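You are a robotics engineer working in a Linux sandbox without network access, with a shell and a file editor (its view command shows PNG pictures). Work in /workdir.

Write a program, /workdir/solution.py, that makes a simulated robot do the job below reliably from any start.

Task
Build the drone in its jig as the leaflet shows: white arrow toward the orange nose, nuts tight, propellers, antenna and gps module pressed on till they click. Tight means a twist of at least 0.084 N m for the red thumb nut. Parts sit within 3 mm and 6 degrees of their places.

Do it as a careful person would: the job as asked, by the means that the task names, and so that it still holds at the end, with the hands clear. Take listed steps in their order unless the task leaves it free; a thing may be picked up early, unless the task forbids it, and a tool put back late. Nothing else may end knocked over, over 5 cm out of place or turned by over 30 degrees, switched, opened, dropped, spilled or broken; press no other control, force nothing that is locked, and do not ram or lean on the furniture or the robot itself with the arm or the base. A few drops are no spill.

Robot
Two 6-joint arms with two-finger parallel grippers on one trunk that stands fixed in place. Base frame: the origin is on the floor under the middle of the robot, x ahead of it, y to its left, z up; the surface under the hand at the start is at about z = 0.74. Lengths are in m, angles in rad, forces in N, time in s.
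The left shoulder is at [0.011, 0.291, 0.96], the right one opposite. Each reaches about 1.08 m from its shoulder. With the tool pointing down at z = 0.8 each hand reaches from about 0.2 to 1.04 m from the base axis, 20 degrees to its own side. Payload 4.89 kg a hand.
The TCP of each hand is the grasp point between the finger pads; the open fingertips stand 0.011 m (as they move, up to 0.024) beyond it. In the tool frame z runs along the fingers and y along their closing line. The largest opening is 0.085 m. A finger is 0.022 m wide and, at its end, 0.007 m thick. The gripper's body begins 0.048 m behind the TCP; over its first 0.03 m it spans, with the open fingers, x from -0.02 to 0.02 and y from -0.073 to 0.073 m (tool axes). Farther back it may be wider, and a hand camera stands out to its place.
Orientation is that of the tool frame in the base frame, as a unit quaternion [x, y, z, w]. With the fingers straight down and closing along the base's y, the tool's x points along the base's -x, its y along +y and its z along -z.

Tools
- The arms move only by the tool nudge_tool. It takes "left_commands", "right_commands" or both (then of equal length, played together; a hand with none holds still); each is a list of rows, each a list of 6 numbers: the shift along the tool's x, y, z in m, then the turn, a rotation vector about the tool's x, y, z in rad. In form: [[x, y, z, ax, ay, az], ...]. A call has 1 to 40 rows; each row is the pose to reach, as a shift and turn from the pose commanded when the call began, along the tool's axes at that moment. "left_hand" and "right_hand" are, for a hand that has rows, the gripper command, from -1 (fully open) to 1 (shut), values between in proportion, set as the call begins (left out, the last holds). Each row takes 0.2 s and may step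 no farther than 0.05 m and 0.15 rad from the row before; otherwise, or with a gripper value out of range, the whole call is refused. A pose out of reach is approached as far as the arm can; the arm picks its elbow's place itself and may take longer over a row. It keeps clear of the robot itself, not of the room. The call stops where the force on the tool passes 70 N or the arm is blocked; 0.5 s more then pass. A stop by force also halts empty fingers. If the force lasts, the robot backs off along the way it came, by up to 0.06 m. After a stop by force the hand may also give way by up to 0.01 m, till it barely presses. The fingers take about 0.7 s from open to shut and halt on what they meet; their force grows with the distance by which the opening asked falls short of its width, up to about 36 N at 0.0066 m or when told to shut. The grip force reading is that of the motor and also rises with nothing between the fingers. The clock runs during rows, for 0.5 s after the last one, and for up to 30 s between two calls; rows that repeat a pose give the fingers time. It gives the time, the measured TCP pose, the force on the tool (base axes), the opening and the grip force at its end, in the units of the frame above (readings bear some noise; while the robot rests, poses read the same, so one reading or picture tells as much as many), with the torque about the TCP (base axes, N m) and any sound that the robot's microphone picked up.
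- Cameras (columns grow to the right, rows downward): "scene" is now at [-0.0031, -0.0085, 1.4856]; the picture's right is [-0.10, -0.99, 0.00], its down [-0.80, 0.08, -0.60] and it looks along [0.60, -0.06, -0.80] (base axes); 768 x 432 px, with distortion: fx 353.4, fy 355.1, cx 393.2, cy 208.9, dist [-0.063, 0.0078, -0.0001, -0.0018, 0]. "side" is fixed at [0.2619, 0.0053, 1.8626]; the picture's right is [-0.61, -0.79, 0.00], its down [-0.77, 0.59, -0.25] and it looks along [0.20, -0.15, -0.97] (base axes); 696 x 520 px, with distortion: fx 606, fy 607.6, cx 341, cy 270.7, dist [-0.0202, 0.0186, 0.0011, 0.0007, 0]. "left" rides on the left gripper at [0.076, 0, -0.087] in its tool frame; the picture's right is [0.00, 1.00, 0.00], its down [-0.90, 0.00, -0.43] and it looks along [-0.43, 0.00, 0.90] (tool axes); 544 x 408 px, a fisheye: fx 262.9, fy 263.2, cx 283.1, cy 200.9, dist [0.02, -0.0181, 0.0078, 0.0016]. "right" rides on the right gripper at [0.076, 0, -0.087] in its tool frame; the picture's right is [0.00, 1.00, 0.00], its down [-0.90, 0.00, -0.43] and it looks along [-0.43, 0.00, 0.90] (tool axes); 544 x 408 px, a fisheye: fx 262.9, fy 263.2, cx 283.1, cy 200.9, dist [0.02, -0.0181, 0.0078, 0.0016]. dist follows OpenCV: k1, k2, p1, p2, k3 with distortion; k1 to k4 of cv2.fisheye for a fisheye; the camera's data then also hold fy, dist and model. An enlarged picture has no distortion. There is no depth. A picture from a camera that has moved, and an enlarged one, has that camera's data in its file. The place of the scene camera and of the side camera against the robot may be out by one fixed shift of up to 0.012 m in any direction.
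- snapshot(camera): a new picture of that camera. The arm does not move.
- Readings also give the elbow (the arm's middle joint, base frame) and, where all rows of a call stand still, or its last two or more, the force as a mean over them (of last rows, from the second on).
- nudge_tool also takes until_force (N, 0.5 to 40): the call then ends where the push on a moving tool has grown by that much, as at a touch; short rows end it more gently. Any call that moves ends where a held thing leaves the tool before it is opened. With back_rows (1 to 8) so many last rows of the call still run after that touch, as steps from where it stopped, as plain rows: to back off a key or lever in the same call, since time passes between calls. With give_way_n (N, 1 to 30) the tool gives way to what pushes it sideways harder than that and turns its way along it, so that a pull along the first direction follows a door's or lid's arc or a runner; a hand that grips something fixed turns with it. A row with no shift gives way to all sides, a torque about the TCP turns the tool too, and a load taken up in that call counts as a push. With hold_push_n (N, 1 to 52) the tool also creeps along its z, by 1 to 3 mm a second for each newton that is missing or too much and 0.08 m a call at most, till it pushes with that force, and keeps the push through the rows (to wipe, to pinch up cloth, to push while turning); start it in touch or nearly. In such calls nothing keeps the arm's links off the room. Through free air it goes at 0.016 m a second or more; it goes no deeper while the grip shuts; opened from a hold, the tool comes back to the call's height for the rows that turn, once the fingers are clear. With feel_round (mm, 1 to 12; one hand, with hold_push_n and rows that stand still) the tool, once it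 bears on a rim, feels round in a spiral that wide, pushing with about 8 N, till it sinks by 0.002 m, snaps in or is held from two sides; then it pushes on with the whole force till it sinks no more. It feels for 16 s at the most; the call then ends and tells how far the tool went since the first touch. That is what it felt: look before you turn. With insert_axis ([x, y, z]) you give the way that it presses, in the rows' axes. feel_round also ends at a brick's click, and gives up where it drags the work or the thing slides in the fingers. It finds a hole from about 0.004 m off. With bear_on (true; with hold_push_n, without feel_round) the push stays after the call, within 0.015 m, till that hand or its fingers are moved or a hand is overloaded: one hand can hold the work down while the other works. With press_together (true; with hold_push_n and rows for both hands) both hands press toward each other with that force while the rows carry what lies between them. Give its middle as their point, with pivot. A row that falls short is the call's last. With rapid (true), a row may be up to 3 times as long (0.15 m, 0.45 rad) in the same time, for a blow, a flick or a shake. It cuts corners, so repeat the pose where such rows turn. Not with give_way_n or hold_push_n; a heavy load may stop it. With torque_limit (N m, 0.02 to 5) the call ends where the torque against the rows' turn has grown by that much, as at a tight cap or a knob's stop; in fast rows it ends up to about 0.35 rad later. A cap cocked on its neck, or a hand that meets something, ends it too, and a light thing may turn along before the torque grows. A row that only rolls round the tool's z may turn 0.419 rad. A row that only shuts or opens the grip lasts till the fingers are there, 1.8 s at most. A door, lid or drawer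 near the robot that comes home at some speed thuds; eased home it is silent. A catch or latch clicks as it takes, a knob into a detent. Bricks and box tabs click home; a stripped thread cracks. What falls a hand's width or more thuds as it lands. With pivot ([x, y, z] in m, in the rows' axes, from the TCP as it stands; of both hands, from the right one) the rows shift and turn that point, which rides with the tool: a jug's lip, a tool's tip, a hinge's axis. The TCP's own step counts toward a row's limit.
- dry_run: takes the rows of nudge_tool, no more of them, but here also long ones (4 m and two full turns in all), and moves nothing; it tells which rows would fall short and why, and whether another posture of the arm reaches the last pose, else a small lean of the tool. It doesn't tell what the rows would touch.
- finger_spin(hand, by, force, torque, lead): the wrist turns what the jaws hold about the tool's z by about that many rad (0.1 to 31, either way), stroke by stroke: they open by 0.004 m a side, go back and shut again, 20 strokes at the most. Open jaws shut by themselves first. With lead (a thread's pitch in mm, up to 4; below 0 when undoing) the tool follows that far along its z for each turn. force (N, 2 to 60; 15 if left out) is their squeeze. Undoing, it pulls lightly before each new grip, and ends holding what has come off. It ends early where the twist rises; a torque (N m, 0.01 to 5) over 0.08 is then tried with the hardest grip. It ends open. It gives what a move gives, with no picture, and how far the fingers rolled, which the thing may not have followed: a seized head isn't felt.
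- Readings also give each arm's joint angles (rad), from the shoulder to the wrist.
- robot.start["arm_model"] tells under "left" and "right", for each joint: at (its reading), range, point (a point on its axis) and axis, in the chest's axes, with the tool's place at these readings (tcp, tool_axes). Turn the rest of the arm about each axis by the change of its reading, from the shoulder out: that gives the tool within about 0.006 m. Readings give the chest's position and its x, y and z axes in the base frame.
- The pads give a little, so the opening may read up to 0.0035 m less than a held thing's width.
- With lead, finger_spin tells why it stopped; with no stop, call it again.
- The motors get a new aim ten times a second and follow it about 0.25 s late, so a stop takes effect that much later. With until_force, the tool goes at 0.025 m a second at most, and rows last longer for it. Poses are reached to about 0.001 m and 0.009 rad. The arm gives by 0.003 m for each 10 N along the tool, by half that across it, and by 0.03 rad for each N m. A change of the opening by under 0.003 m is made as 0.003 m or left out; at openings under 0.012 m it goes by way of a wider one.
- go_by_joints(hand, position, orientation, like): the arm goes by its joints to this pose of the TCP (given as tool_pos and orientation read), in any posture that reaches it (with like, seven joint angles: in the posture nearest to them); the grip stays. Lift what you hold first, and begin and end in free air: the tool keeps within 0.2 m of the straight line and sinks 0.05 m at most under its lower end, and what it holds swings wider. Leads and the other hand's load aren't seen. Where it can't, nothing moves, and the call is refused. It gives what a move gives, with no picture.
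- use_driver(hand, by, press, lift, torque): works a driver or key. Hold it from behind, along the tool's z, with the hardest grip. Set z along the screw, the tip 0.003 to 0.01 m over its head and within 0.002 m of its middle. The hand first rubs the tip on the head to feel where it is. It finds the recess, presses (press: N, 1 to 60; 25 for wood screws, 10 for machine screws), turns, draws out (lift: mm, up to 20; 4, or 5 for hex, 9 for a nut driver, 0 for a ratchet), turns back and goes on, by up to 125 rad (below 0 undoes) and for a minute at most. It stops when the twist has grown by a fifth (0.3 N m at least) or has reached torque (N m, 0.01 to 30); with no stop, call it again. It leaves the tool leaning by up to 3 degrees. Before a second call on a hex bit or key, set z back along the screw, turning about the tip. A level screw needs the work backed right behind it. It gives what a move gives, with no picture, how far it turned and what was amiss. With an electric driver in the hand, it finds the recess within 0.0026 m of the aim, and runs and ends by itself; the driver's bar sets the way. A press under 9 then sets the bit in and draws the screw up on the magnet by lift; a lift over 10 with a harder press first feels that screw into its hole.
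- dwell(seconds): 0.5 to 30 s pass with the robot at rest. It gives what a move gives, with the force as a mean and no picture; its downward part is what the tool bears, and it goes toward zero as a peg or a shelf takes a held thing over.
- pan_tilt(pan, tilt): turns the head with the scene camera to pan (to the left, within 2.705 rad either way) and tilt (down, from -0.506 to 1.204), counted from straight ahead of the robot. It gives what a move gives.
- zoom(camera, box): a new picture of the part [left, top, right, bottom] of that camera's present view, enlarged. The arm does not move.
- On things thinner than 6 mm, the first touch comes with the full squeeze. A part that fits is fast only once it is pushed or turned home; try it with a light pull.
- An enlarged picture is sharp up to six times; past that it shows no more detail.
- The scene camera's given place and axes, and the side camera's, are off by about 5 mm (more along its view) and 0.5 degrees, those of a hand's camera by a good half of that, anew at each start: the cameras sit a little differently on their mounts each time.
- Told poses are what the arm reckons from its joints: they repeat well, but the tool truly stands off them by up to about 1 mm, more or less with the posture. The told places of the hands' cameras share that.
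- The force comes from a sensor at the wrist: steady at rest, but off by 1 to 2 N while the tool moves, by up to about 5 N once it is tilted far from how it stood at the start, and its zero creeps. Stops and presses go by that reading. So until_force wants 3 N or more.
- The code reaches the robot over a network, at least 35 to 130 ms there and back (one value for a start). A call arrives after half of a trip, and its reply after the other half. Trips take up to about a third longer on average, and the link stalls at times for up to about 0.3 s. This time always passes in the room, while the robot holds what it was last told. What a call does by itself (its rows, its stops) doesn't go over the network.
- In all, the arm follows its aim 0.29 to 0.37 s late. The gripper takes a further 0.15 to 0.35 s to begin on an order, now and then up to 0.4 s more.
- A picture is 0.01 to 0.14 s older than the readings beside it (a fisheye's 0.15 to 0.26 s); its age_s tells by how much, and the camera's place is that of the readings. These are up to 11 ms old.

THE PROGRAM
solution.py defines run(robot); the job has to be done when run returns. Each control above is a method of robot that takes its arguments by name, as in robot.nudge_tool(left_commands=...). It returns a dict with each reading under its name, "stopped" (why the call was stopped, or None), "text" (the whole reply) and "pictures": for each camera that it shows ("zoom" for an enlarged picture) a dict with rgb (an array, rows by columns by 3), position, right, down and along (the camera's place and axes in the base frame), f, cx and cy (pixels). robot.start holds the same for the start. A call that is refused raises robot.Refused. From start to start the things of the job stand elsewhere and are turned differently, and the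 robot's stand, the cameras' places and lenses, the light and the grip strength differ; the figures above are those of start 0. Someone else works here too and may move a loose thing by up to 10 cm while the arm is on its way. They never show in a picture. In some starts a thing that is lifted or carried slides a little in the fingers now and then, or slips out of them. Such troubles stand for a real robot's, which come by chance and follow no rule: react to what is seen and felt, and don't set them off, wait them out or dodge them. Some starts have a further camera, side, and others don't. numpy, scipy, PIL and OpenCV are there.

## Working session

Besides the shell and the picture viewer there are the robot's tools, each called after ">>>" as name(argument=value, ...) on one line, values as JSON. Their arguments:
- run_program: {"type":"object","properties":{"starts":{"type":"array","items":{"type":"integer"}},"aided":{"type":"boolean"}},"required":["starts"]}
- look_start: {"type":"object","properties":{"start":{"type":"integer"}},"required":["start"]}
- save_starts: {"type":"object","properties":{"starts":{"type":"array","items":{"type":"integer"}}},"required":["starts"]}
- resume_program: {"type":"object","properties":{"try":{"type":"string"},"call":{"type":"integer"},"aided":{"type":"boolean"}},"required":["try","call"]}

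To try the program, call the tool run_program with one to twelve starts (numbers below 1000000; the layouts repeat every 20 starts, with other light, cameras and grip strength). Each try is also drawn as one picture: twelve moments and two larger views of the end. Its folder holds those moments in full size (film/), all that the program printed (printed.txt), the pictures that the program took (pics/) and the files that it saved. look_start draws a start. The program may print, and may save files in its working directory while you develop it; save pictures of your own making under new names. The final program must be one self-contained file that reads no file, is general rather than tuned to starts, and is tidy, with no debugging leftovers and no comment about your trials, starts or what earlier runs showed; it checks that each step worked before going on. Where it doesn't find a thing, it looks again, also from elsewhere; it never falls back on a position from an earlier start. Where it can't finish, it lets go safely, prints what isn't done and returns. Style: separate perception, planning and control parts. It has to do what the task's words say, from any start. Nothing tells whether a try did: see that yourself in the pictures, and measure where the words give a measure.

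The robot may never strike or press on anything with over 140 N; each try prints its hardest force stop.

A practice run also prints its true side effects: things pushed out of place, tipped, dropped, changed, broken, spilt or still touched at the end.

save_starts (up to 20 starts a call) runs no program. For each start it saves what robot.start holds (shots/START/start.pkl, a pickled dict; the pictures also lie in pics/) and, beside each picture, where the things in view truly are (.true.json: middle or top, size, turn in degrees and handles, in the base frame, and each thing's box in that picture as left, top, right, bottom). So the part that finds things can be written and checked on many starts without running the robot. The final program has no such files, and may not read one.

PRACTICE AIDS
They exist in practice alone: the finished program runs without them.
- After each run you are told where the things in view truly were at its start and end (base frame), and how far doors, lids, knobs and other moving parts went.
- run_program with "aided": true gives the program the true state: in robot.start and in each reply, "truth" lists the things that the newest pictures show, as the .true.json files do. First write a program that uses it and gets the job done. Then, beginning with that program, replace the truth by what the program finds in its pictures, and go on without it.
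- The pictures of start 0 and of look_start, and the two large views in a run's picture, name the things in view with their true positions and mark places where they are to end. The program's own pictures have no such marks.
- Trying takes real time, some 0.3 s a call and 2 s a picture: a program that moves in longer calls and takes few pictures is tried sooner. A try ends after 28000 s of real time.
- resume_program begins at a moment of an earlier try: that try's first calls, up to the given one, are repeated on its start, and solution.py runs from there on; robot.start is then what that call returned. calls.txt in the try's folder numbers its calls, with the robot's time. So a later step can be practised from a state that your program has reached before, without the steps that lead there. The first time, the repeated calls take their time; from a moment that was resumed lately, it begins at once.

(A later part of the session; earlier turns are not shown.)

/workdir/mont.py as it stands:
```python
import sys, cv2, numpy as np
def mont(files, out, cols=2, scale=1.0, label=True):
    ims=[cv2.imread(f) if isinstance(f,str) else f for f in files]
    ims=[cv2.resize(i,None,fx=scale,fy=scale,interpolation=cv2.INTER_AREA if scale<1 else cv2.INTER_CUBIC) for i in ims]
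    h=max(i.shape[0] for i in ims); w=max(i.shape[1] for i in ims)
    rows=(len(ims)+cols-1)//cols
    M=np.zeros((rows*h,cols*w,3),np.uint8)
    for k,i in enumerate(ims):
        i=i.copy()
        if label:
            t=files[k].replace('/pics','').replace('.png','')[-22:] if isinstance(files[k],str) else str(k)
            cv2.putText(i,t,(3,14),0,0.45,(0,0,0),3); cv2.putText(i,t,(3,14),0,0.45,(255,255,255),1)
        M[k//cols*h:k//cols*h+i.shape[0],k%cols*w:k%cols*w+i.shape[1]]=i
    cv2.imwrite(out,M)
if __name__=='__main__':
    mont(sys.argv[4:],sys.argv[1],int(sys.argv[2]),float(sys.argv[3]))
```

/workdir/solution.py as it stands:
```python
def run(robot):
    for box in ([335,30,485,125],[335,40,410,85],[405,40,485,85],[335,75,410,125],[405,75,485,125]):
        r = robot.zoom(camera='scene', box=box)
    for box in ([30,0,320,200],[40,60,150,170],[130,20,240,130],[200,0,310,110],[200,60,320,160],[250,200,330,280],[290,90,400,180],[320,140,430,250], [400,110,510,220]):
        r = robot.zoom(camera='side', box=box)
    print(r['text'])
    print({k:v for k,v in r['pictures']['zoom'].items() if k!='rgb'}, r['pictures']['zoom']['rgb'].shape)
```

View /tmp/a.png

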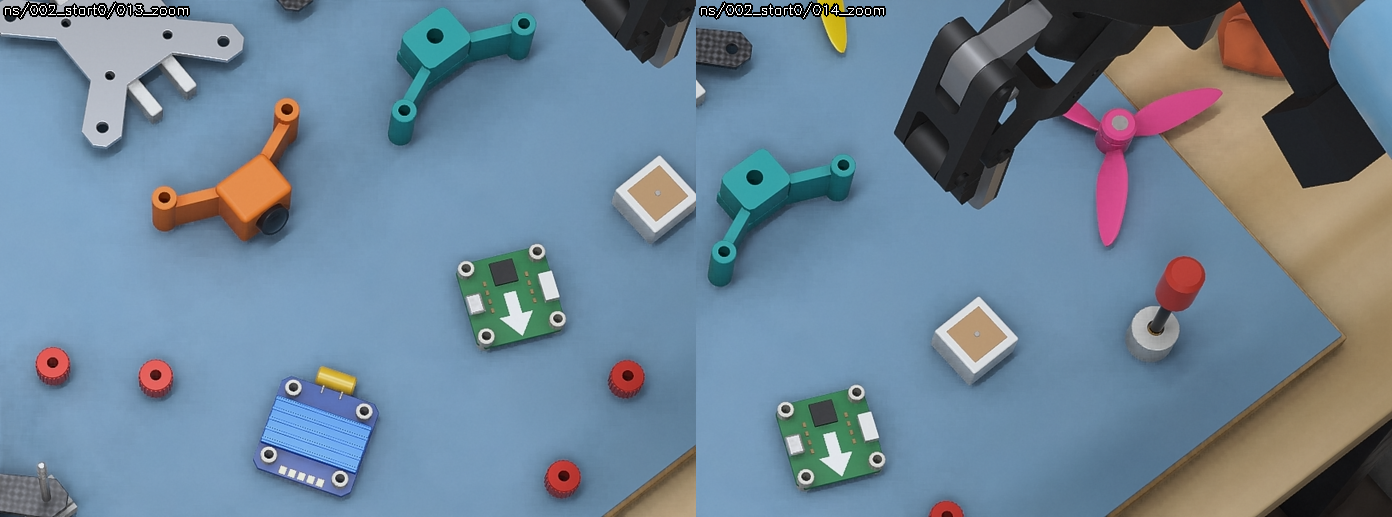

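View /tmp/b.png

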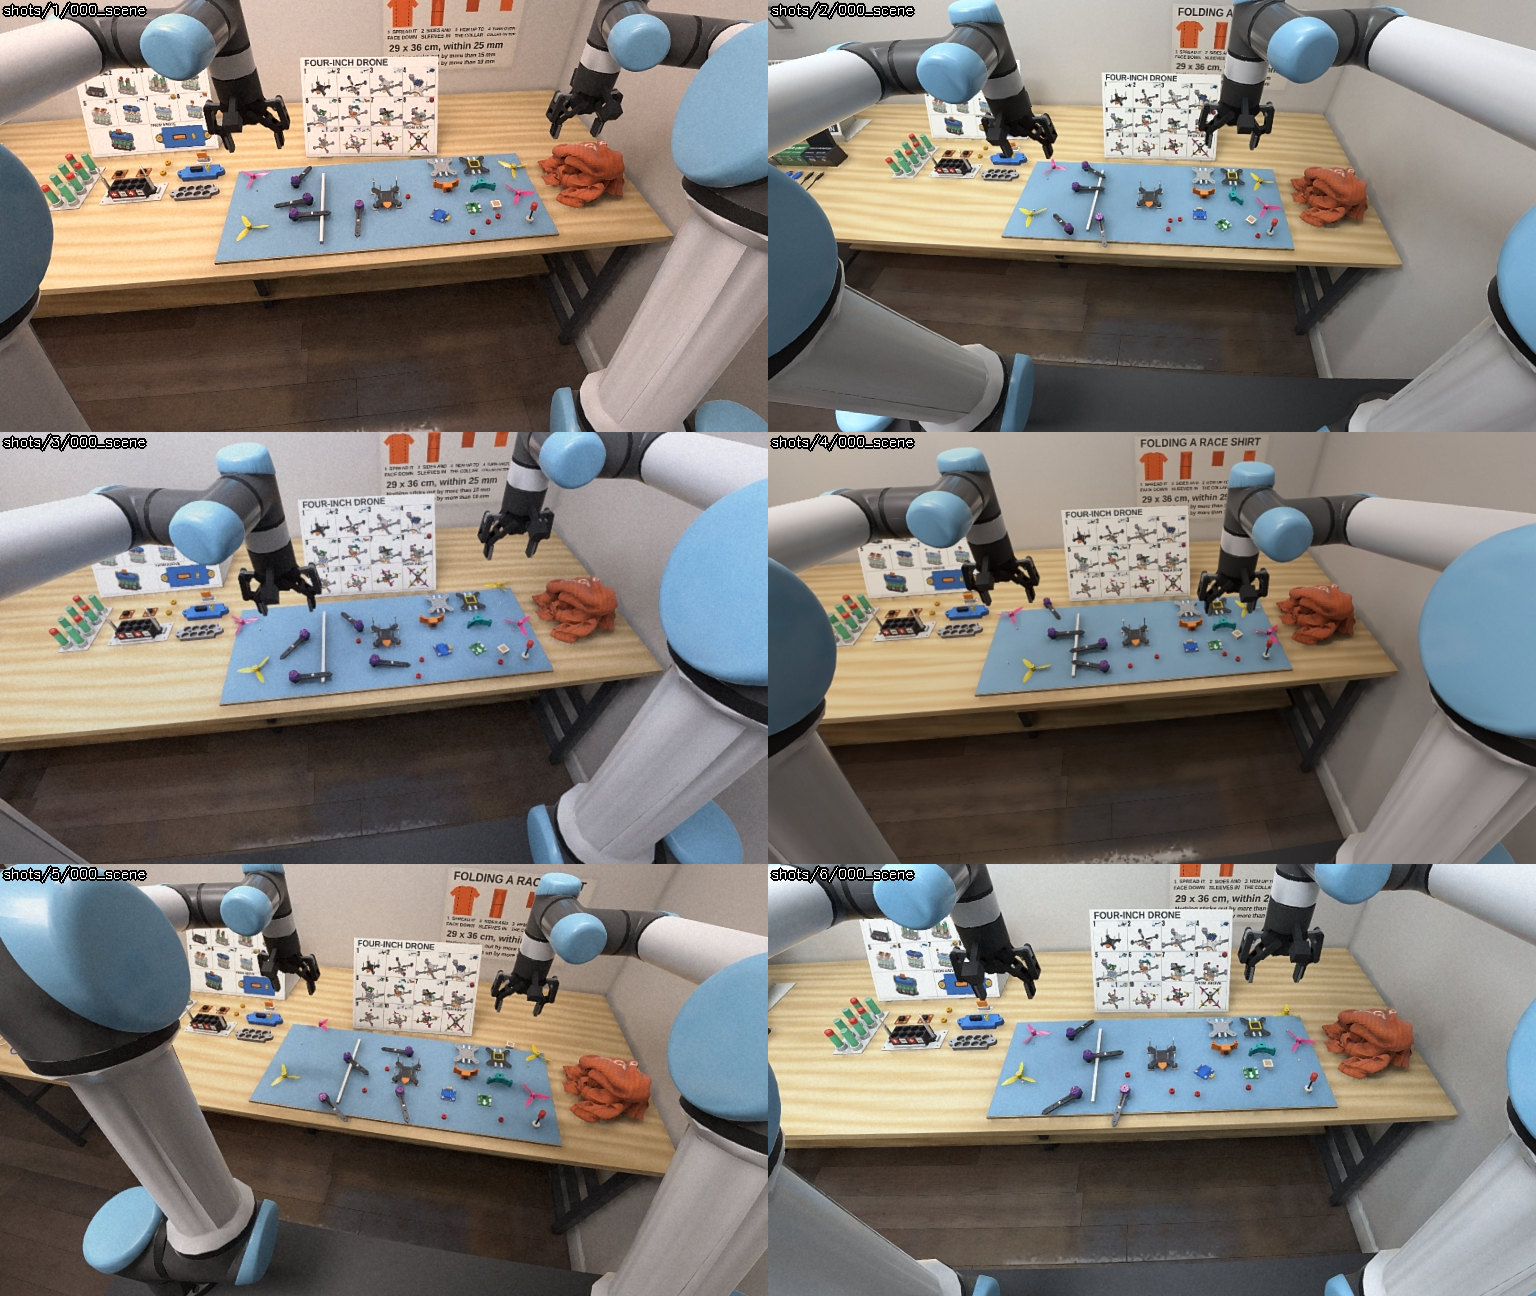

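```bash
cd /workdir; python3 - <<'E'
import pickle,json,glob
short={'motor arm':'arm','silver clamp plate':'clamp','blue speed controller':'esc','green flight controller':'fc','orange camera pod':'pod','teal tail mount':'tail','top plate':'top','red thumb nut':'nut','white gps module':'gps','push-in antenna':'ant'}
for s in range(20):
    T={}
    for f in glob.glob(f'shots/{s}/pics/*.true.json'):
        for t in json.load(open(f))['things']:
            T[(t['name'],tuple(t['centre']))]=t
    print(s,' '.join(f"{short.get(k[0],k[0])}({int(k[1][0]*1000)},{int(k[1][1]*1000)},{int(k[1][2]*1000)-750};{int(t['yaw'])}"+(f";t{t['tilt']}" if t['tilt'] else '')+')' for k,t in sorted(T.items())))
E
```

```text
0 esc(521,-259,4;-147) fc(517,-357,4;-113) arm(425,32,12;-60;t21) arm(456,-144,15;-24;t10) arm(512,-7,16;-71;t8) arm(694,-6,16;-40;t8) pod(618,-298,12;-90) ant(470,-492,34;-90) nut(443,-323,5;-113) nut(460,-371,5;-90) nut(578,-219,5;23) nut(608,-189,5;-61) clamp(710,-300,10;-90) tail(615,-400,12;-90) top(710,-402,12;-90) gps(513,-431,7;-88)
1 esc(712,-208,4;145) fc(733,-305,4;-90) arm(716,11,16;-6;t8) arm(745,138,21;90) arm(799,188,16;-89;t8) arm(915,169,16;156;t8) pod(818,-248,12;-90) ant(670,-442,34;-90) nut(645,-280,5;-64) nut(675,-330,5;79) nut(692,-362,5;140) nut(794,-131,5;156) clamp(910,-250,10;-90) tail(815,-350,12;-90) top(910,-352,12;-90) gps(733,-368,7;-90)
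2 esc(637,-82,4;-90) fc(596,-153,4;-55) arm(549,213,14;18;t12) arm(573,341,16;-133;t8) arm(720,288,21;90) arm(804,286,21;57) pod(718,-98,12;-90) ant(570,-292,34;-90) nut(558,-254,5;-34) nut(570,15,5;-130) nut(603,10,5;-108) nut(609,-20,5;-101) clamp(810,-100,10;-90) tail(715,-200,12;16) top(810,-202,12;-90) gps(614,-240,7;-44)
3 esc(626,-225,4;-169) fc(617,-321,4;-68) arm(570,138,21;90) arm(591,-71,16;82;t8) arm(686,190,16;-45;t8) arm(767,26,16;-147;t8) pod(730,-213,12;-91) ant(570,-442,34;-90) nut(542,-140,5;-120) nut(560,-369,5;-90) nut(595,-158,5;112) nut(685,9,5;-84) clamp(810,-250,10;-90) tail(715,-350,12;-90) top(810,-352,12;-90) gps(600,-389,7;-156)
4 esc(737,-182,4;-90) fc(733,-255,4;-90) arm(682,112,21;-108) arm(751,118,21;-79) arm(820,188,21;90) arm(951,246,10;30;t2) pod(818,-198,12;-90) ant(670,-392,34;-90) nut(668,-308,5;-106) nut(675,1,5;-142) nut(692,-275,5;20) nut(702,-77,5;95) clamp(910,-200,10;-90) tail(814,-300,12;-90) top(910,-302,12;-90) gps(767,-332,7;29)
5 esc(590,-51,4;-93) fc(583,-155,4;-90) arm(480,263,12;57;t24) arm(524,73,16;22;t8) arm(645,238,21;55) arm(734,125,16;-100;t8) pod(668,-98,12;-90) ant(520,-292,34;-90) nut(506,-43,5;-80) nut(522,-199,5;-146) nut(559,193,5;-76) nut(653,143,5;-46) clamp(760,-100,10;-90) tail(664,-200,12;-90) top(760,-202,12;-90) gps(838,-249,-3;75)
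6 esc(640,-134,4;138) fc(633,-255,4;-90) arm(537,89,12;-17;t14) arm(551,234,16;-59;t8) arm(705,140,21;98) arm(821,214,16;143;t8) pod(718,-198,12;-90) ant(570,-392,34;-90) nut(567,-105,5;71) nut(579,-41,5;130) nut(583,-239,5;-161) nut(638,73,5;131) clamp(810,-200,10;-90) tail(714,-300,12;-90) top(810,-302,12;-90) gps(659,-306,7;-90)
7 esc(737,-132,4;-90) fc(728,-197,4;127) arm(621,296,12;-63;t15) arm(633,98,12;40;t18) arm(766,243,16;8;t8) arm(922,484,6;177;t8) pod(818,-148,12;-90) ant(670,-342,34;-90) nut(639,-297,5;121) nut(653,13,5;56) nut(672,-88,5;-111) nut(789,-42,5;-164) clamp(910,-150,10;-90) tail(814,-250,12;-90) top(910,-252,12;-90) gps(733,-268,7;-90)
8 esc(751,-117,4;-120) fc(742,-185,4;171) arm(670,87,16;62;t8) arm(701,242,21;111) arm(824,149,16;116;t8) arm(953,170,16;93;t8) pod(818,-148,12;-90) ant(670,-342,34;-90) nut(658,-220,5;-12) nut(665,-34,5;124) nut(689,-204,5;-118) nut(733,-61,5;164) clamp(910,-150,10;-90) tail(814,-250,12;-90) top(910,-252,12;-90) gps(754,-250,7;8)
9 esc(722,-143,4;-162) fc(733,-205,4;-90) arm(638,211,16;-86;t8) arm(756,235,21;106) arm(820,238,21;90) arm(915,189,16;54;t8) pod(813,-131,12;-1) ant(670,-342,34;-90) nut(641,-269,5;161) nut(684,35,5;-41) nut(692,-211,5;75) nut(797,93,5;85) clamp(910,-150,10;-90) tail(793,-209,12;91) top(910,-252,12;-90) gps(715,-270,7;-114)
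10 esc(605,-207,4;103) fc(597,-297,4;65) arm(560,10,16;-35;t9) arm(663,122,21;-101) arm(720,138,21;90) arm(805,105,21;35) pod(718,-248,12;-90) ant(570,-442,34;-90) nut(544,-278,5;-36) nut(548,-236,5;-171) nut(564,-129,5;81) nut(576,-97,5;-44) clamp(810,-250,10;-90) tail(710,-354,12;86) top(810,-352,12;-90) gps(599,-529,-3;170)
11 esc(655,-315,4;-97) fc(674,-227,4;-59) arm(600,36,16;67;t8) arm(620,188,21;90) arm(697,164,21;-128) arm(887,-78,16;115;t8) pod(768,-198,12;-90) ant(620,-392,34;-90) nut(588,-296,5;118) nut(600,-100,5;71) nut(642,-102,5;-35) nut(675,-77,5;151) clamp(860,-200,10;-90) tail(776,-293,12;83) top(860,-302,12;-90) gps(670,-463,5;-23;t37)
12 esc(738,-161,4;-154) fc(730,-270,4;-15) arm(645,163,21;102) arm(706,-31,16;-93;t8) arm(800,173,21;-124) arm(892,138,21;73) pod(818,-198,12;-90) ant(670,-392,34;-90) nut(635,0,5;176) nut(640,-189,5;-35) nut(641,-309,5;-117) nut(670,-130,5;-87) clamp(910,-200,10;-90) tail(810,-277,12;17) top(910,-302,12;-90) gps(733,-318,7;-90)
13 esc(582,-230,4;-7) fc(583,-355,4;-90) arm(480,54,13;59;t25) arm(627,52,21;93) arm(670,88,21;90) arm(728,-128,16;87;t8) pod(670,-242,12;104) ant(520,-492,34;-90) nut(507,-210,5;91) nut(537,-20,5;14) nut(538,-313,5;-26) nut(557,-130,5;49) clamp(760,-300,10;-90) tail(664,-400,12;-90) top(760,-402,12;-90) gps(583,-418,7;-90)
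14 esc(739,-91,4;-5) fc(717,-177,4;-81) arm(654,131,16;-99;t9) arm(676,269,16;-59;t8) arm(820,238,21;90) arm(925,160,21;-53) pod(817,-129,12;13) ant(670,-342,34;-90) nut(692,-285,5;171) nut(712,70,5;15) nut(745,133,5;27) nut(766,-41,5;180) clamp(910,-150,10;-90) tail(814,-250,12;-90) top(910,-252,12;-90) gps(765,-290,7;-179)
15 esc(687,-82,4;-90) fc(683,-155,4;-90) arm(607,263,21;-31) arm(695,288,21;90) arm(769,248,21;131) arm(876,186,16;-106;t8) pod(769,-72,12;-118) ant(620,-292,34;-90) nut(617,172,5;-5) nut(619,-137,5;2) nut(657,8,5;96) nut(701,10,5;34) clamp(860,-100,10;-90) tail(766,-190,12;80) top(860,-202,12;-90) gps(706,-219,7;94)
16 esc(537,-182,4;-90) fc(533,-255,4;-90) arm(491,109,16;28;t8) arm(503,0,16;-71;t8) arm(515,217,16;167;t8) arm(692,125,21;-60) pod(602,-197,12;-99) ant(470,-392,34;-90) nut(470,-125,5;-104) nut(481,-286,5;-98) nut(482,-207,5;-86) nut(550,-128,5;144) clamp(710,-200,10;-90) tail(615,-300,12;-90) top(710,-302,12;-90) gps(533,-318,7;-90)
17 esc(637,-232,4;-90) fc(623,-297,4;54) arm(587,-11,16;124;t8) arm(645,138,21;90) arm(726,195,16;-113;t8) arm(816,23,16;-84;t8) pod(718,-208,12;52) ant(570,-442,34;-90) nut(539,-151,5;94) nut(548,-83,5;-175) nut(568,-323,5;-79) nut(728,-146,5;-177) clamp(810,-250,10;-90) tail(700,-338,12;-98) top(810,-352,12;-90) gps(633,-368,7;-90)
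18 esc(637,-132,4;-90) fc(633,-205,4;-90) arm(579,21,16;-62;t8) arm(601,245,21;97) arm(668,121,16;157;t8) arm(797,102,16;-67;t8) pod(715,-118,12;73) ant(570,-342,34;-90) nut(537,-162,5;-170) nut(580,-200,5;131) nut(592,-296,5;52) nut(649,-73,5;100) clamp(810,-150,10;-90) tail(714,-250,12;109) top(810,-252,12;-90) gps(720,-427,-3;82)
19 esc(571,-148,4;0) fc(844,-334,-6;-107) arm(529,174,21;-49) arm(545,79,16;-1;t8) arm(671,135,16;173;t8) arm(790,40,16;99;t8) pod(662,-138,12;113) ant(520,-392,34;-90) nut(494,-218,5;117) nut(505,-134,5;170) nut(516,-178,5;131) nut(540,-271,5;-80) clamp(760,-200,10;-90) tail(664,-300,12;-90) top(760,-302,12;-90) gps(596,-261,7;118)
```

```bash
mkdir -p /workdir/dev; cd /workdir; cat > dev/xlib.py <<'E'
import numpy as np, cv2, time, pickle, os
from scipy.spatial.transform import Rotation as Rot
DOWN=np.array([[-1.,0,0],[0,1,0],[0,0,-1]])
def Rz(a): return Rot.from_rotvec([0,0,a]).as_matrix()
def Ry(a): return Rot.from_rotvec([0,a,0]).as_matrix()
def Rx(a): return Rot.from_rotvec([a,0,0]).as_matrix()
class X:
    def __init__(s,robot):
        s.robot=robot; s.r=robot.start; s.log=[]
    def pose(s,h):
        return np.array(s.r[h+'_tool_pos']),Rot.from_quat(s.r[h+'_orientation']).as_matrix()
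    def move(s,h,p,R=None,step=0.045,astep=0.14,**kw):
        p0,R0=s.pose(h)
        if R is None: R=R0
        d=R0.T@(np.array(p)-p0); w=Rot.from_matrix(R0.T@R).as_rotvec()
        n=int(max(1,np.ceil(np.linalg.norm(d)/step),np.ceil(np.linalg.norm(w)/astep)))
        rows=[[float(v) for v in np.r_[d,w]*(k+1)/n] for k in range(n)]
        s.r=s.robot.nudge_tool(**{h+'_commands':rows},**kw)
        return s.r
    def proj(s,h,P):
        p,R=s.pose(h)
        q=R.T@(np.array(P)-p)-np.array([0.076,0,-0.087])
        c=np.array([q[1],-0.902*q[0]-0.4316*q[2],-0.4316*q[0]+0.902*q[2]])
        r=np.hypot(c[0],c[1]); th=np.arctan2(r,c[2])
        td=th*(1+0.02*th**2-0.0181*th**4+0.0078*th**6+0.0016*th**8)
        return np.array([283.1+262.9*td*c[0]/r,200.9+263.2*td*c[1]/r])
    def zoom(s,h,P,k=4,tag=''):
        u,v=s.proj(h,P); w=272/k; hh=204/k
        r=s.robot.zoom(camera=h,box=[float(u-w),float(v-hh),float(u+w),float(v+hh)])
        s.log.append((tag,r['pictures']['zoom'],s.pose(h)))
        return r
    def save(s,name='log.pkl'): pickle.dump(s.log,open(name,'wb'))
E
cat dev/xlib.py > solution.py; cat >> solution.py <<'E'
def run(robot):
    x=X(robot)
    print(os.getcwd(), os.listdir('.'))
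    t=time.time()
    r=x.move('left',[0.55,0.3,1.05],DOWN)
    print(time.time()-t, r['text'], r.keys(), r['pictures'].keys())
    print(r.get('truth'))
    for box in ([335,40,410,85],[405,40,485,85],[335,65,410,110],[405,65,485,110],[335,90,410,135],[405,90,485,135]):
        t=time.time()
        r = robot.zoom(camera='scene', box=box)
        print(time.time()-t)
    print(r.keys(), r['text'])
    r=x.move('right',[0.62,-0.17,0.95],Ry(-0.75)@DOWN)
    print(r['text'])
    t=time.time()
    r=robot.snapshot(camera='right')
    print(time.time()-t, r.keys(), r['text'])
    for box in ([100,50,300,200],[250,50,450,200],[100,170,300,320],[250,170,450,320]):
        r = robot.zoom(camera='right', box=box)
        print({k:v for k,v in r['pictures']['zoom'].items() if k!='rgb'}, r['pictures']['zoom']['rgb'].shape)
E
```

```text
(no output)
```

>>> run_program(starts=[0], aided=true)

```text
start 0: the program ran to its end; ended at 5 s after 13 calls; force stops 0; side effects: none; picture: runs/003_start0/film.png
truly, at the start (base frame, m): motor arm middle [0.425, 0.032, 0.762], turned -60.0 degrees; motor arm middle [0.456, -0.144, 0.765], turned -24.0 degrees; motor arm middle [0.512, -0.007, 0.766], turned -71.0 degrees; motor arm middle [0.694, -0.006, 0.766], turned -40.0 degrees; silver clamp plate middle [0.71, -0.3, 0.76], turned -90.0 degrees; blue speed controller middle [0.521, -0.259, 0.754], turned -147.0 degrees; green flight controller middle [0.517, -0.357, 0.754], turned -113.0 degrees; orange camera pod middle [0.618, -0.298, 0.762], turned -90.0 degrees; teal tail mount middle [0.615, -0.4, 0.762], turned -90.0 degrees; top plate middle [0.71, -0.402, 0.762], turned -90.0 degrees; red thumb nut middle [0.608, -0.189, 0.755], turned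 -61.0 degrees; red thumb nut middle [0.443, -0.323, 0.755], turned -113.0 degrees; red thumb nut middle [0.46, -0.371, 0.755], turned -90.0 degrees; red thumb nut middle [0.578, -0.219, 0.755], turned 23.0 degrees; white gps module middle [0.513, -0.431, 0.757], turned -88.0 degrees; push-in antenna middle [0.47, -0.492, 0.784], turned -90.0 degrees
truly, at the end (base frame, m): motor arm middle [0.425, 0.032, 0.762], turned -60.0 degrees; motor arm middle [0.456, -0.144, 0.765], turned -24.0 degrees; motor arm middle [0.512, -0.007, 0.766], turned -71.0 degrees; motor arm middle [0.694, -0.006, 0.766], turned -40.0 degrees; silver clamp plate middle [0.71, -0.3, 0.76], turned -90.0 degrees; blue speed controller middle [0.521, -0.259, 0.754], turned -147.0 degrees; green flight controller middle [0.517, -0.357, 0.754], turned -113.0 degrees; orange camera pod middle [0.618, -0.298, 0.762], turned -90.0 degrees; teal tail mount middle [0.615, -0.4, 0.762], turned -90.0 degrees; top plate middle [0.71, -0.402, 0.762], turned -90.0 degrees; red thumb nut middle [0.608, -0.189, 0.755], turned -61.0 degrees; red thumb nut middle [0.443, -0.323, 0.755], turned -113.0 degrees; red thumb nut middle [0.46, -0.371, 0.755], turned -90.0 degrees; red thumb nut middle [0.578, -0.219, 0.755], turned 23.0 degrees; white gps module middle [0.513, -0.431, 0.757], turned -88.0 degrees; push-in antenna middle [0.47, -0.492, 0.784], turned -90.0 degrees
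': [0.513, -0.431, 0.757], 'size': [0.025, 0.025, 0.014], 'yaw': -88.0, 'tilt': 0, 'foot_top_z': [0.75, 0.764]}, {'name': 'push-in antenna', 'centre': [0.47, -0.492, 0.784], 'size': [0.016, 0.016, 0.068], 'yaw': -90.0, 'tilt': 0, 'foot_top_z': [0.75, 0.818]}]
1.1808350086212158
0.8085610866546631
0.7809875011444092
0.7088875770568848
0.788275957107544
0.8364131450653076
dict_keys(['stopped', 'text', '9.45 times; it has an f, cx and cy of its own', 'truth', 'pictures']) 9.45 times; it has an f, cx and cy of its own
clock: 4.5
left_tool_pos: [0.5499, 0.2997, 1.0501]
left_orientation: [0.0, 1.0, 0.0, 0.0]
left_ft_force: [-0.2, 0.5, -0.3]
left_wrist_torque: [-0.07, -0.02, -0.01]
left_grip_width: 0.0851
left_grasp_force: 0.1
left_joint angles: [-0.028, 0.012, 0.0, 1.798, 1.812, 1.571, -0.026]
left_elbow: [0.0658, 0.4129, 1.3849]
right_tool_pos: [0.6196, -0.1706, 0.9509]
right_orientation: [0.001, 0.931, -0.001, 0.365]
right_ft_force: [-2.1, 1.2, 1.7]
right_wrist_torque: [-0.14, -0.11, -0.13]
right_grip_width: 0.0851
right_grasp_force: 0.0
right_joint angles: [0.274, 0.3, 0.0, 2.157, 3.185, 1.758, 0.204]
right_elbow: [0.1791, -0.3791, 1.366]
right joints allow a turn about the tool's z of: [2.793, -3.142]
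chest position: [0.0, 0.0001, 0.96]
chest axes: [[1.0, 0.0001, 0.0], [-0.0001, 1.0, 0.0], [0.0, 0.0, 1.0]]
head pan, tilt: [-0.103, 0.927]
1.6671206951141357 dict_keys(['stopped', 'text', 'taken', 'truth', 'pictures']) taken
{'position': array([ 0.5042, -0.1698,  0.9623]), 'right': array([ 1.e-03,  1.e+00, -1.e-04]), 'down': array([ 3.684e-01, -3.000e-04,  9.297e-01]), 'along': array([ 0.9297, -0.001 , -0.3684]), 'f': 526.5, 'cx': 505.9, 'cy': 480.9, 'age_s': 0.206} (544, 544, 3)
{'position': array([ 0.5041, -0.17  ,  0.9623]), 'right': array([8.e-04, 1.e+00, 3.e-04]), 'down': array([ 3.679e-01, -5.000e-04,  9.299e-01]), 'along': array([ 9.299e-01, -6.000e-04, -3.679e-01]), 'f': 552.8, 'cx': 78.2, 'cy': 482.9, 'age_s': 0.195} (544, 544, 3)
{'position': array([ 0.5042, -0.1699,  0.9622]), 'right': array([6.e-04, 1.e+00, 4.e-04]), 'down': array([ 3.678e-01, -5.000e-04,  9.299e-01]), 'along': array([ 9.299e-01, -4.000e-04, -3.678e-01]), 'f': 558.1, 'cx': 505.5, 'cy': 146.7, 'age_s': 0.218} (544, 544, 3)
{'position': array([ 0.5042, -0.17  ,  0.9622]), 'right': array([5.e-04, 1.e+00, 4.e-04]), 'down': array([ 3.678e-01, -6.000e-04,  9.299e-01]), 'along': array([ 9.299e-01, -3.000e-04, -3.678e-01]), 'f': 584.1, 'cx': 78.9, 'cy': 145.8, 'age_s': 0.208} (544, 544, 3)
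```

```bash
cd /workdir; cut -c1-600 runs/003_start0/printed.txt | head -30; ls runs/003_start0/pics/*.png; cat runs/003_start0/calls.txt; python3 mont.py /tmp/a.png 2 1 $(ls runs/003_start0/pics/*zoom.png | head -6)
```

```text
/workdir/runs/003_start0 ['.link', 'solution.py', 'printed.txt', 'pics']
2.0584969520568848 clock: 1.9
left_tool_pos: [0.5497, 0.3002, 1.0502]
left_orientation: [0.0, 1.0, -0.002, 0.001]
left_ft_force: [0.1, -0.2, 0.2]
left_wrist_torque: [0.03, 0.01, 0.0]
left_grip_width: 0.0851
left_grasp_force: 0.1
left_joint angles: [-0.031, 0.01, 0.0, 1.799, 1.812, 1.567, -0.03]
left_elbow: [0.0649, 0.4131, 1.3849]
right_tool_pos: [0.4966, -0.4027, 1.0351]
right_orientation: [-0.001, 1.0, -0.001, 0.0]
right_ft_force: [-0.1, -0.4, 0.1]
right_wrist_torque: [0.06, -0.02, 0.0]
right_grip_width: 0.0851
right_grasp_force: 0.0
right_joint angles: [-0.271, -0.148, 0.0, 1.984, 1.838, 1.573, -0.272]
right_elbow: [0.002, -0.397, 1.38]
left joints allow a turn about the tool's z of: [2.967, -2.967]
chest position: [0.0, 0.0001, 0.96]
chest axes: [[1.0, 0.0001, 0.0], [-0.0001, 1.0, 0.0], [0.0, 0.0, 1.0]]
head pan, tilt: [-0.103, 0.927] dict_keys(['stopped', 'text', 'clock', 'left_tool_pos', 'left_orientation', 'left_ft_force', 'left_wrist_torque', 'left_grip_width', 'left_grasp_force', 'left_joint angles', 'left_elbow', 'right_tool_pos', 'right_orientation', 'right_ft_force', 'right_wrist_torque', 'right_grip_width', 'right_grasp_force', 'right_joint angles', 'right_elbow', "left joints allow a turn about the tool's z of", 'chest position', 'chest axes', 'head pan, tilt', 'truth', 'pictures']) dict_keys([])
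[{'name': 'motor arm', 'centre': [0.425, 0.032, 0.762], 'size': [0.112, 0.026, 0.042], 'yaw': -60.0, 'tilt': 21, 'foot_top_z': [0.725, 0.799]}, {'name': 'motor arm', 'centre': [0.456, -0.144, 0.765], 'size': [0.112, 0.026, 0.042], 'yaw': -24.0, 'tilt': 10, 'foot_top_z': [0.734, 0.796]}, {'name': 'motor arm', 'centre': [0.512, -0.007, 0.766], 'size': [0.112, 0.026, 0.042], 'yaw': -71.0, 'tilt': 8, 'foot_top_z': [0.737, 0.795]}, {'name': 'motor arm', 'centre': [0.694, -0.006, 0.766], 'size': [0.112, 0.026, 0.042], 'yaw': -40.0, 'tilt': 8, 'foot_top_z': [0.737, 0.795]}, {'name': 'silver clamp pla
1.1808350086212158
0.8085610866546631
0.7809875011444092
0.7088875770568848
0.788275957107544
0.8364131450653076
dict_keys(['stopped', 'text', '9.45 times; it has an f, cx and cy of its own', 'truth', 'pictures']) 9.45 times; it has an f, cx and cy of its own
runs/003_start0/pics/000_left.png
runs/003_start0/pics/000_right.png
runs/003_start0/pics/000_scene.png
runs/003_start0/pics/000_side.png
runs/003_start0/pics/002_zoom.png
runs/003_start0/pics/003_zoom.png
runs/003_start0/pics/004_zoom.png
runs/003_start0/pics/005_zoom.png
runs/003_start0/pics/006_zoom.png
runs/003_start0/pics/007_zoom.png
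runs/003_start0/pics/009_right.png
runs/003_start0/pics/010_zoom.png
runs/003_start0/pics/011_zoom.png
runs/003_start0/pics/012_zoom.png
runs/003_start0/pics/013_zoom.png
1 1.9 s nudge_tool
2 2.0 s zoom
3 2.1 s zoom
4 2.2 s zoom
5 2.2 s zoom
6 2.3 s zoom
7 2.4 s zoom
8 4.5 s nudge_tool
9 4.6 s snapshot
10 4.7 s zoom
11 4.8 s zoom
12 4.9 s zoom
13 5.0 s zoom
```

View /tmp/a.png

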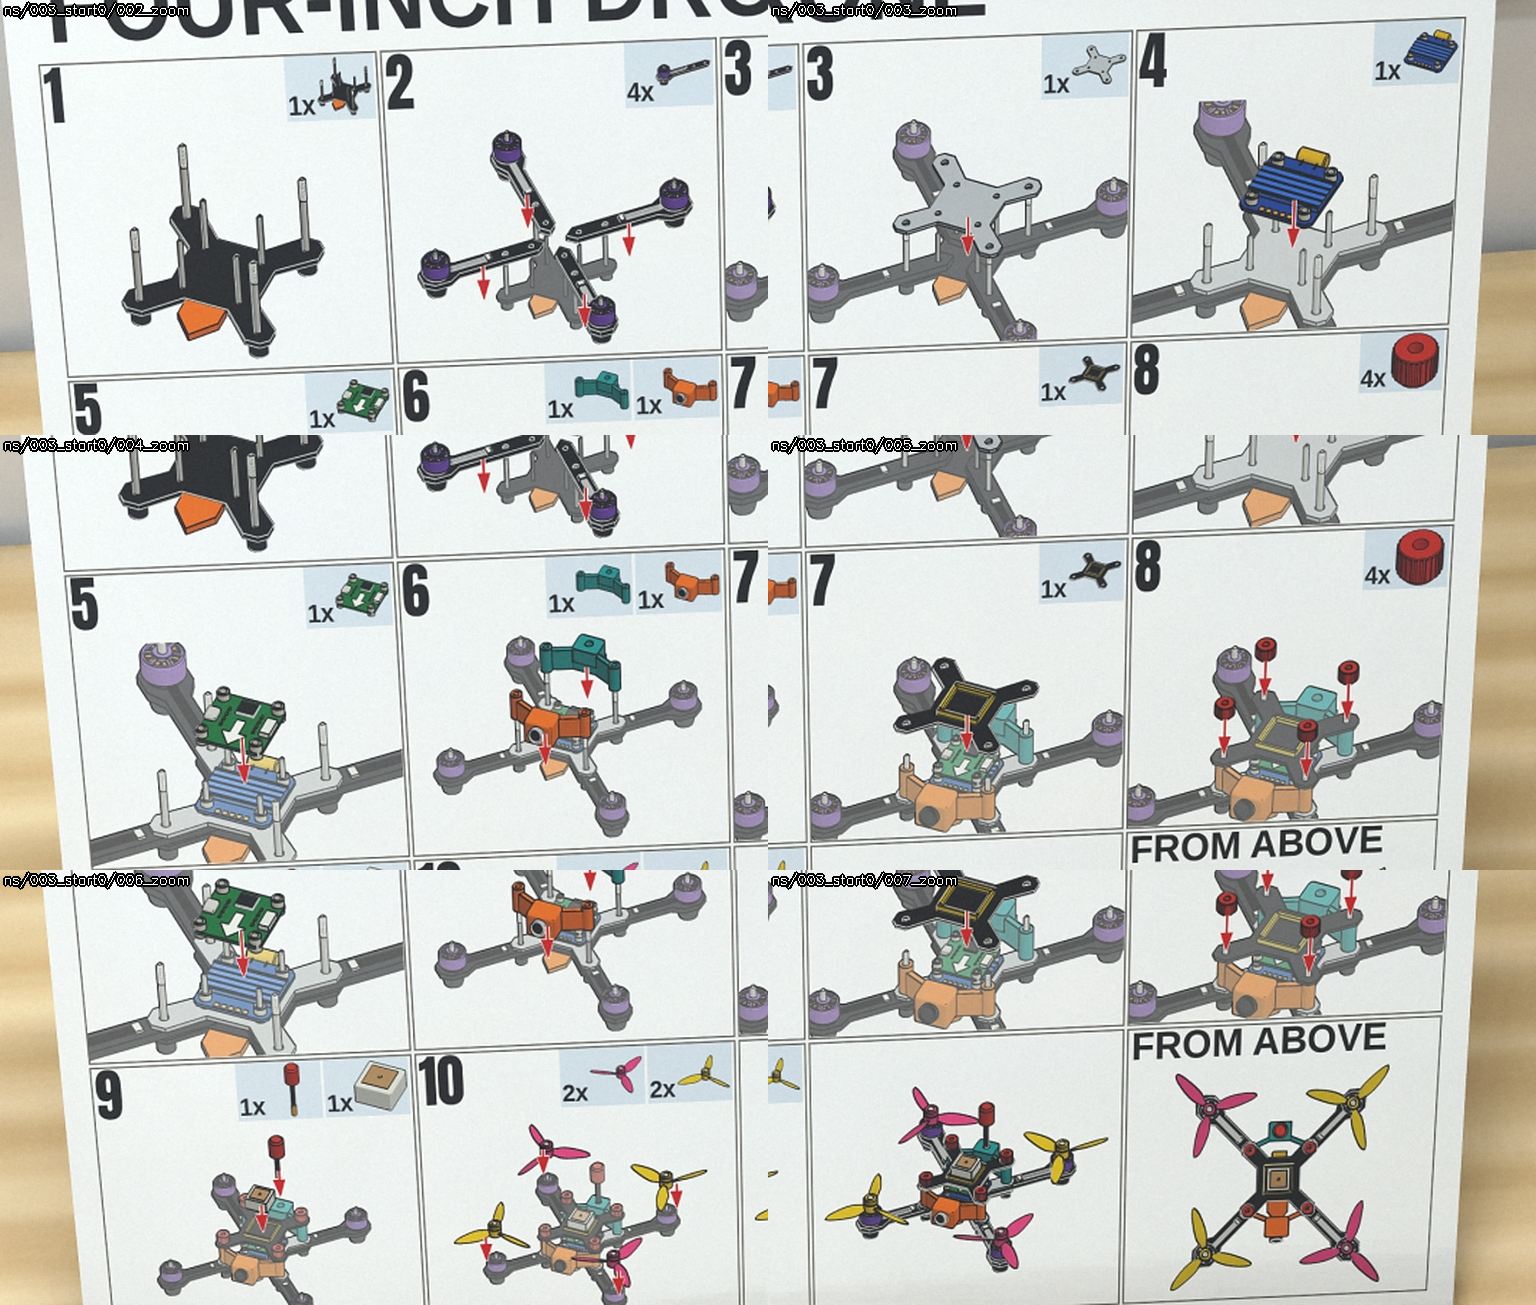

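```bash
cd /workdir; cat dev/xlib.py > solution.py; cat >> solution.py <<'E'
def view(x,h,P,yaw,tilt,dist,k,tag):
    # camera looks at P from dist, 'tilt' = angle of the optical axis from the vertical
    R=Rz(yaw)@Ry(-(tilt-0.4463))@DOWN
    al=R@np.array([-0.4316,0,0.902])
    c=np.array(P)-al*dist
    p=c-R@np.array([0.076,0,-0.087])
    x.move(h,p,R)
    x.r=x.robot.dwell(seconds=0.6)
    u,v=283.1,200.9; w=272/k
    r=x.robot.zoom(camera=h,box=[u-w,v-w,u+w,v+w])
    x.log.append((tag,r['pictures']['zoom'],x.pose(h)))
    print(tag,yaw,tilt,p.round(3),x.r['stopped'],r['pictures']['zoom']['f'],x.r['clock'],time.time()-T0)
def run(robot):
    global T0
    T0=time.time()
    x=X(robot)
    x.move('left',[0.55,0.4,1.05],DOWN)
    items=[('jig',[0.57,-0.10,0.77],3),('arm',[0.456,-0.144,0.765],3),('esc',[0.521,-0.259,0.754],6),('fc',[0.517,-0.357,0.754],6),('pod',[0.618,-0.298,0.762],4.5),('tail',[0.615,-0.4,0.762],4.5),
      ('clamp',[0.68,-0.3,0.76],3),('top',[0.68,-0.402,0.76],3),('gps',[0.513,-0.431,0.757],6),('nut',[0.443,-0.323,0.755],6),('ant',[0.47,-0.492,0.784],4),('prop',[0.56,-0.52,0.765],3)]
    for tag,P,k in items:
        for yaw,tilt in ((0,0),(0,0.8),(1.57,0.8),(-1.57,0.6)):
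            view(x,'right',P,yaw,tilt,0.2,k,tag)
    x.save()
E
```

```text
(no output)
```

>>> run_program(starts=[0])

```text
start 0: the program ran to its end; ended at 223 s after 145 calls; force stops 0; side effects: none; picture: runs/004_start0/film.png
truly, at the start (base frame, m): motor arm middle [0.425, 0.032, 0.762], turned -60.0 degrees; motor arm middle [0.456, -0.144, 0.765], turned -24.0 degrees; motor arm middle [0.512, -0.007, 0.766], turned -71.0 degrees; motor arm middle [0.694, -0.006, 0.766], turned -40.0 degrees; silver clamp plate middle [0.71, -0.3, 0.76], turned -90.0 degrees; blue speed controller middle [0.521, -0.259, 0.754], turned -147.0 degrees; green flight controller middle [0.517, -0.357, 0.754], turned -113.0 degrees; orange camera pod middle [0.618, -0.298, 0.762], turned -90.0 degrees; teal tail mount middle [0.615, -0.4, 0.762], turned -90.0 degrees; top plate middle [0.71, -0.402, 0.762], turned -90.0 degrees; red thumb nut middle [0.608, -0.189, 0.755], turned -61.0 degrees; red thumb nut middle [0.443, -0.323, 0.755], turned -113.0 degrees; red thumb nut middle [0.46, -0.371, 0.755], turned -90.0 degrees; red thumb nut middle [0.578, -0.219, 0.755], turned 23.0 degrees; white gps module middle [0.513, -0.431, 0.757], turned -88.0 degrees; push-in antenna middle [0.47, -0.492, 0.784], turned -90.0 degrees
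truly, at the end (base frame, m): motor arm middle [0.425, 0.032, 0.762], turned -60.0 degrees; motor arm middle [0.456, -0.144, 0.765], turned -24.0 degrees; motor arm middle [0.512, -0.007, 0.766], turned -71.0 degrees; motor arm middle [0.694, -0.006, 0.766], turned -40.0 degrees; silver clamp plate middle [0.71, -0.3, 0.76], turned -90.0 degrees; blue speed controller middle [0.521, -0.259, 0.754], turned -147.0 degrees; green flight controller middle [0.517, -0.357, 0.754], turned -113.0 degrees; orange camera pod middle [0.618, -0.298, 0.762], turned -90.0 degrees; teal tail mount middle [0.615, -0.4, 0.762], turned -90.0 degrees; top plate middle [0.71, -0.402, 0.762], turned -90.0 degrees; red thumb nut middle [0.608, -0.189, 0.755], turned -61.0 degrees; red thumb nut middle [0.443, -0.323, 0.755], turned -113.0 degrees; red thumb nut middle [0.46, -0.371, 0.755], turned -90.0 degrees; red thumb nut middle [0.578, -0.219, 0.755], turned 23.0 degrees; white gps module middle [0.513, -0.431, 0.757], turned -88.0 degrees; push-in antenna middle [0.47, -0.492, 0.784], turned -90.0 degrees
2 61.4 83.31476259231567
fc 0 0.8 [ 0.475 -0.357  0.838] None 1550.2 64.7 87.22150921821594
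fc 1.57 0.8 [ 0.517 -0.399  0.838] None 1550.2 69.0 93.54007005691528
fc -1.57 0.6 [ 0.517 -0.333  0.845] None 1550.2 75.6 102.48364019393921
pod 0 0 [ 0.649 -0.298  0.851] None 1143.6 80.0 108.21552348136902
pod 0 0.8 [ 0.576 -0.298  0.846] None 1143.6 83.1 112.77599787712097
pod 1.57 0.8 [ 0.618 -0.34   0.846] None 1143.6 87.5 120.01200985908508
pod -1.57 0.6 [ 0.618 -0.274  0.853] None 1143.6 94.0 129.11608624458313
tail 0 0 [ 0.646 -0.4    0.851] None 1143.6 98.4 135.8831295967102
tail 0 0.8 [ 0.573 -0.4    0.846] None 1143.6 101.6 140.54483151435852
tail 1.57 0.8 [ 0.615 -0.442  0.846] None 1143.6 106.1 147.18439531326294
tail -1.57 0.6 [ 0.615 -0.376  0.853] None 1143.6 112.6 154.40953135490417
clamp 0 0 [ 0.711 -0.3    0.849] None 727.6 117.0 159.5600357055664
clamp 0 0.8 [ 0.638 -0.3    0.844] None 727.6 120.2 164.3792703151703
clamp 1.57 0.8 [ 0.68  -0.342  0.844] None 727.6 124.5 169.90606498718262
clamp -1.57 0.6 [ 0.68  -0.276  0.851] None 727.6 128.7 175.72994804382324
top 0 0 [ 0.711 -0.402  0.849] None 727.6 135.0 183.3328549861908
top 0 0.8 [ 0.638 -0.402  0.844] None 727.6 138.2 187.09910321235657
top 1.57 0.8 [ 0.68  -0.444  0.844] None 727.6 142.6 192.34906673431396
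top -1.57 0.6 [ 0.68  -0.378  0.851] None 727.6 146.7 197.0956346988678
gps 0 0 [ 0.544 -0.431  0.846] None 1550.2 152.8 203.73440408706665
gps 0 0.8 [ 0.471 -0.431  0.841] None 1550.2 156.1 207.61398911476135
gps 1.57 0.8 [ 0.513 -0.473  0.841] None 1550.2 160.5 212.6208884716034
gps -1.57 0.6 [ 0.513 -0.407  0.848] None 1550.2 167.0 219.40298414230347
nut 0 0 [ 0.474 -0.323  0.844] None 1550.2 171.5 226.90117645263672
nut 0 0.8 [ 0.401 -0.323  0.839] None 1550.2 174.7 231.9181568622589
nut 1.57 0.8 [ 0.443 -0.365  0.839] None 1550.2 179.0 239.2243640422821
nut -1.57 0.6 [ 0.443 -0.299  0.846] None 1550.2 185.6 249.5821497440338
ant 0 0 [ 0.501 -0.492  0.873] None 1007.4 190.0 256.43536615371704
ant 0 0.8 [ 0.428 -0.492  0.868] None 1007.4 193.2 261.54587388038635
ant 1.57 0.8 [ 0.47  -0.534  0.868] None 1007.4 197.6 269.6370234489441
ant -1.57 0.6 [ 0.47  -0.468  0.875] None 1007.4 204.1 279.9697060585022
prop 0 0 [ 0.591 -0.52   0.854] None 727.6 208.5 288.2683937549591
prop 0 0.8 [ 0.518 -0.52   0.849] None 727.6 211.6 294.21553468704224
prop 1.57 0.8 [ 0.56  -0.562  0.849] None 727.6 216.0 301.8561165332794
prop -1.57 0.6 [ 0.56  -0.496  0.856] None 727.6 222.6 313.02311968803406
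```

```bash
cd /workdir; F=($(ls runs/004_start0/pics/*zoom.png)); python3 mont.py /tmp/a.png 2 1.25 ${F[@]:0:4};  python3 mont.py /tmp/b.png 2 1.25 ${F[@]:4:4}
```

```text
(no output)
```

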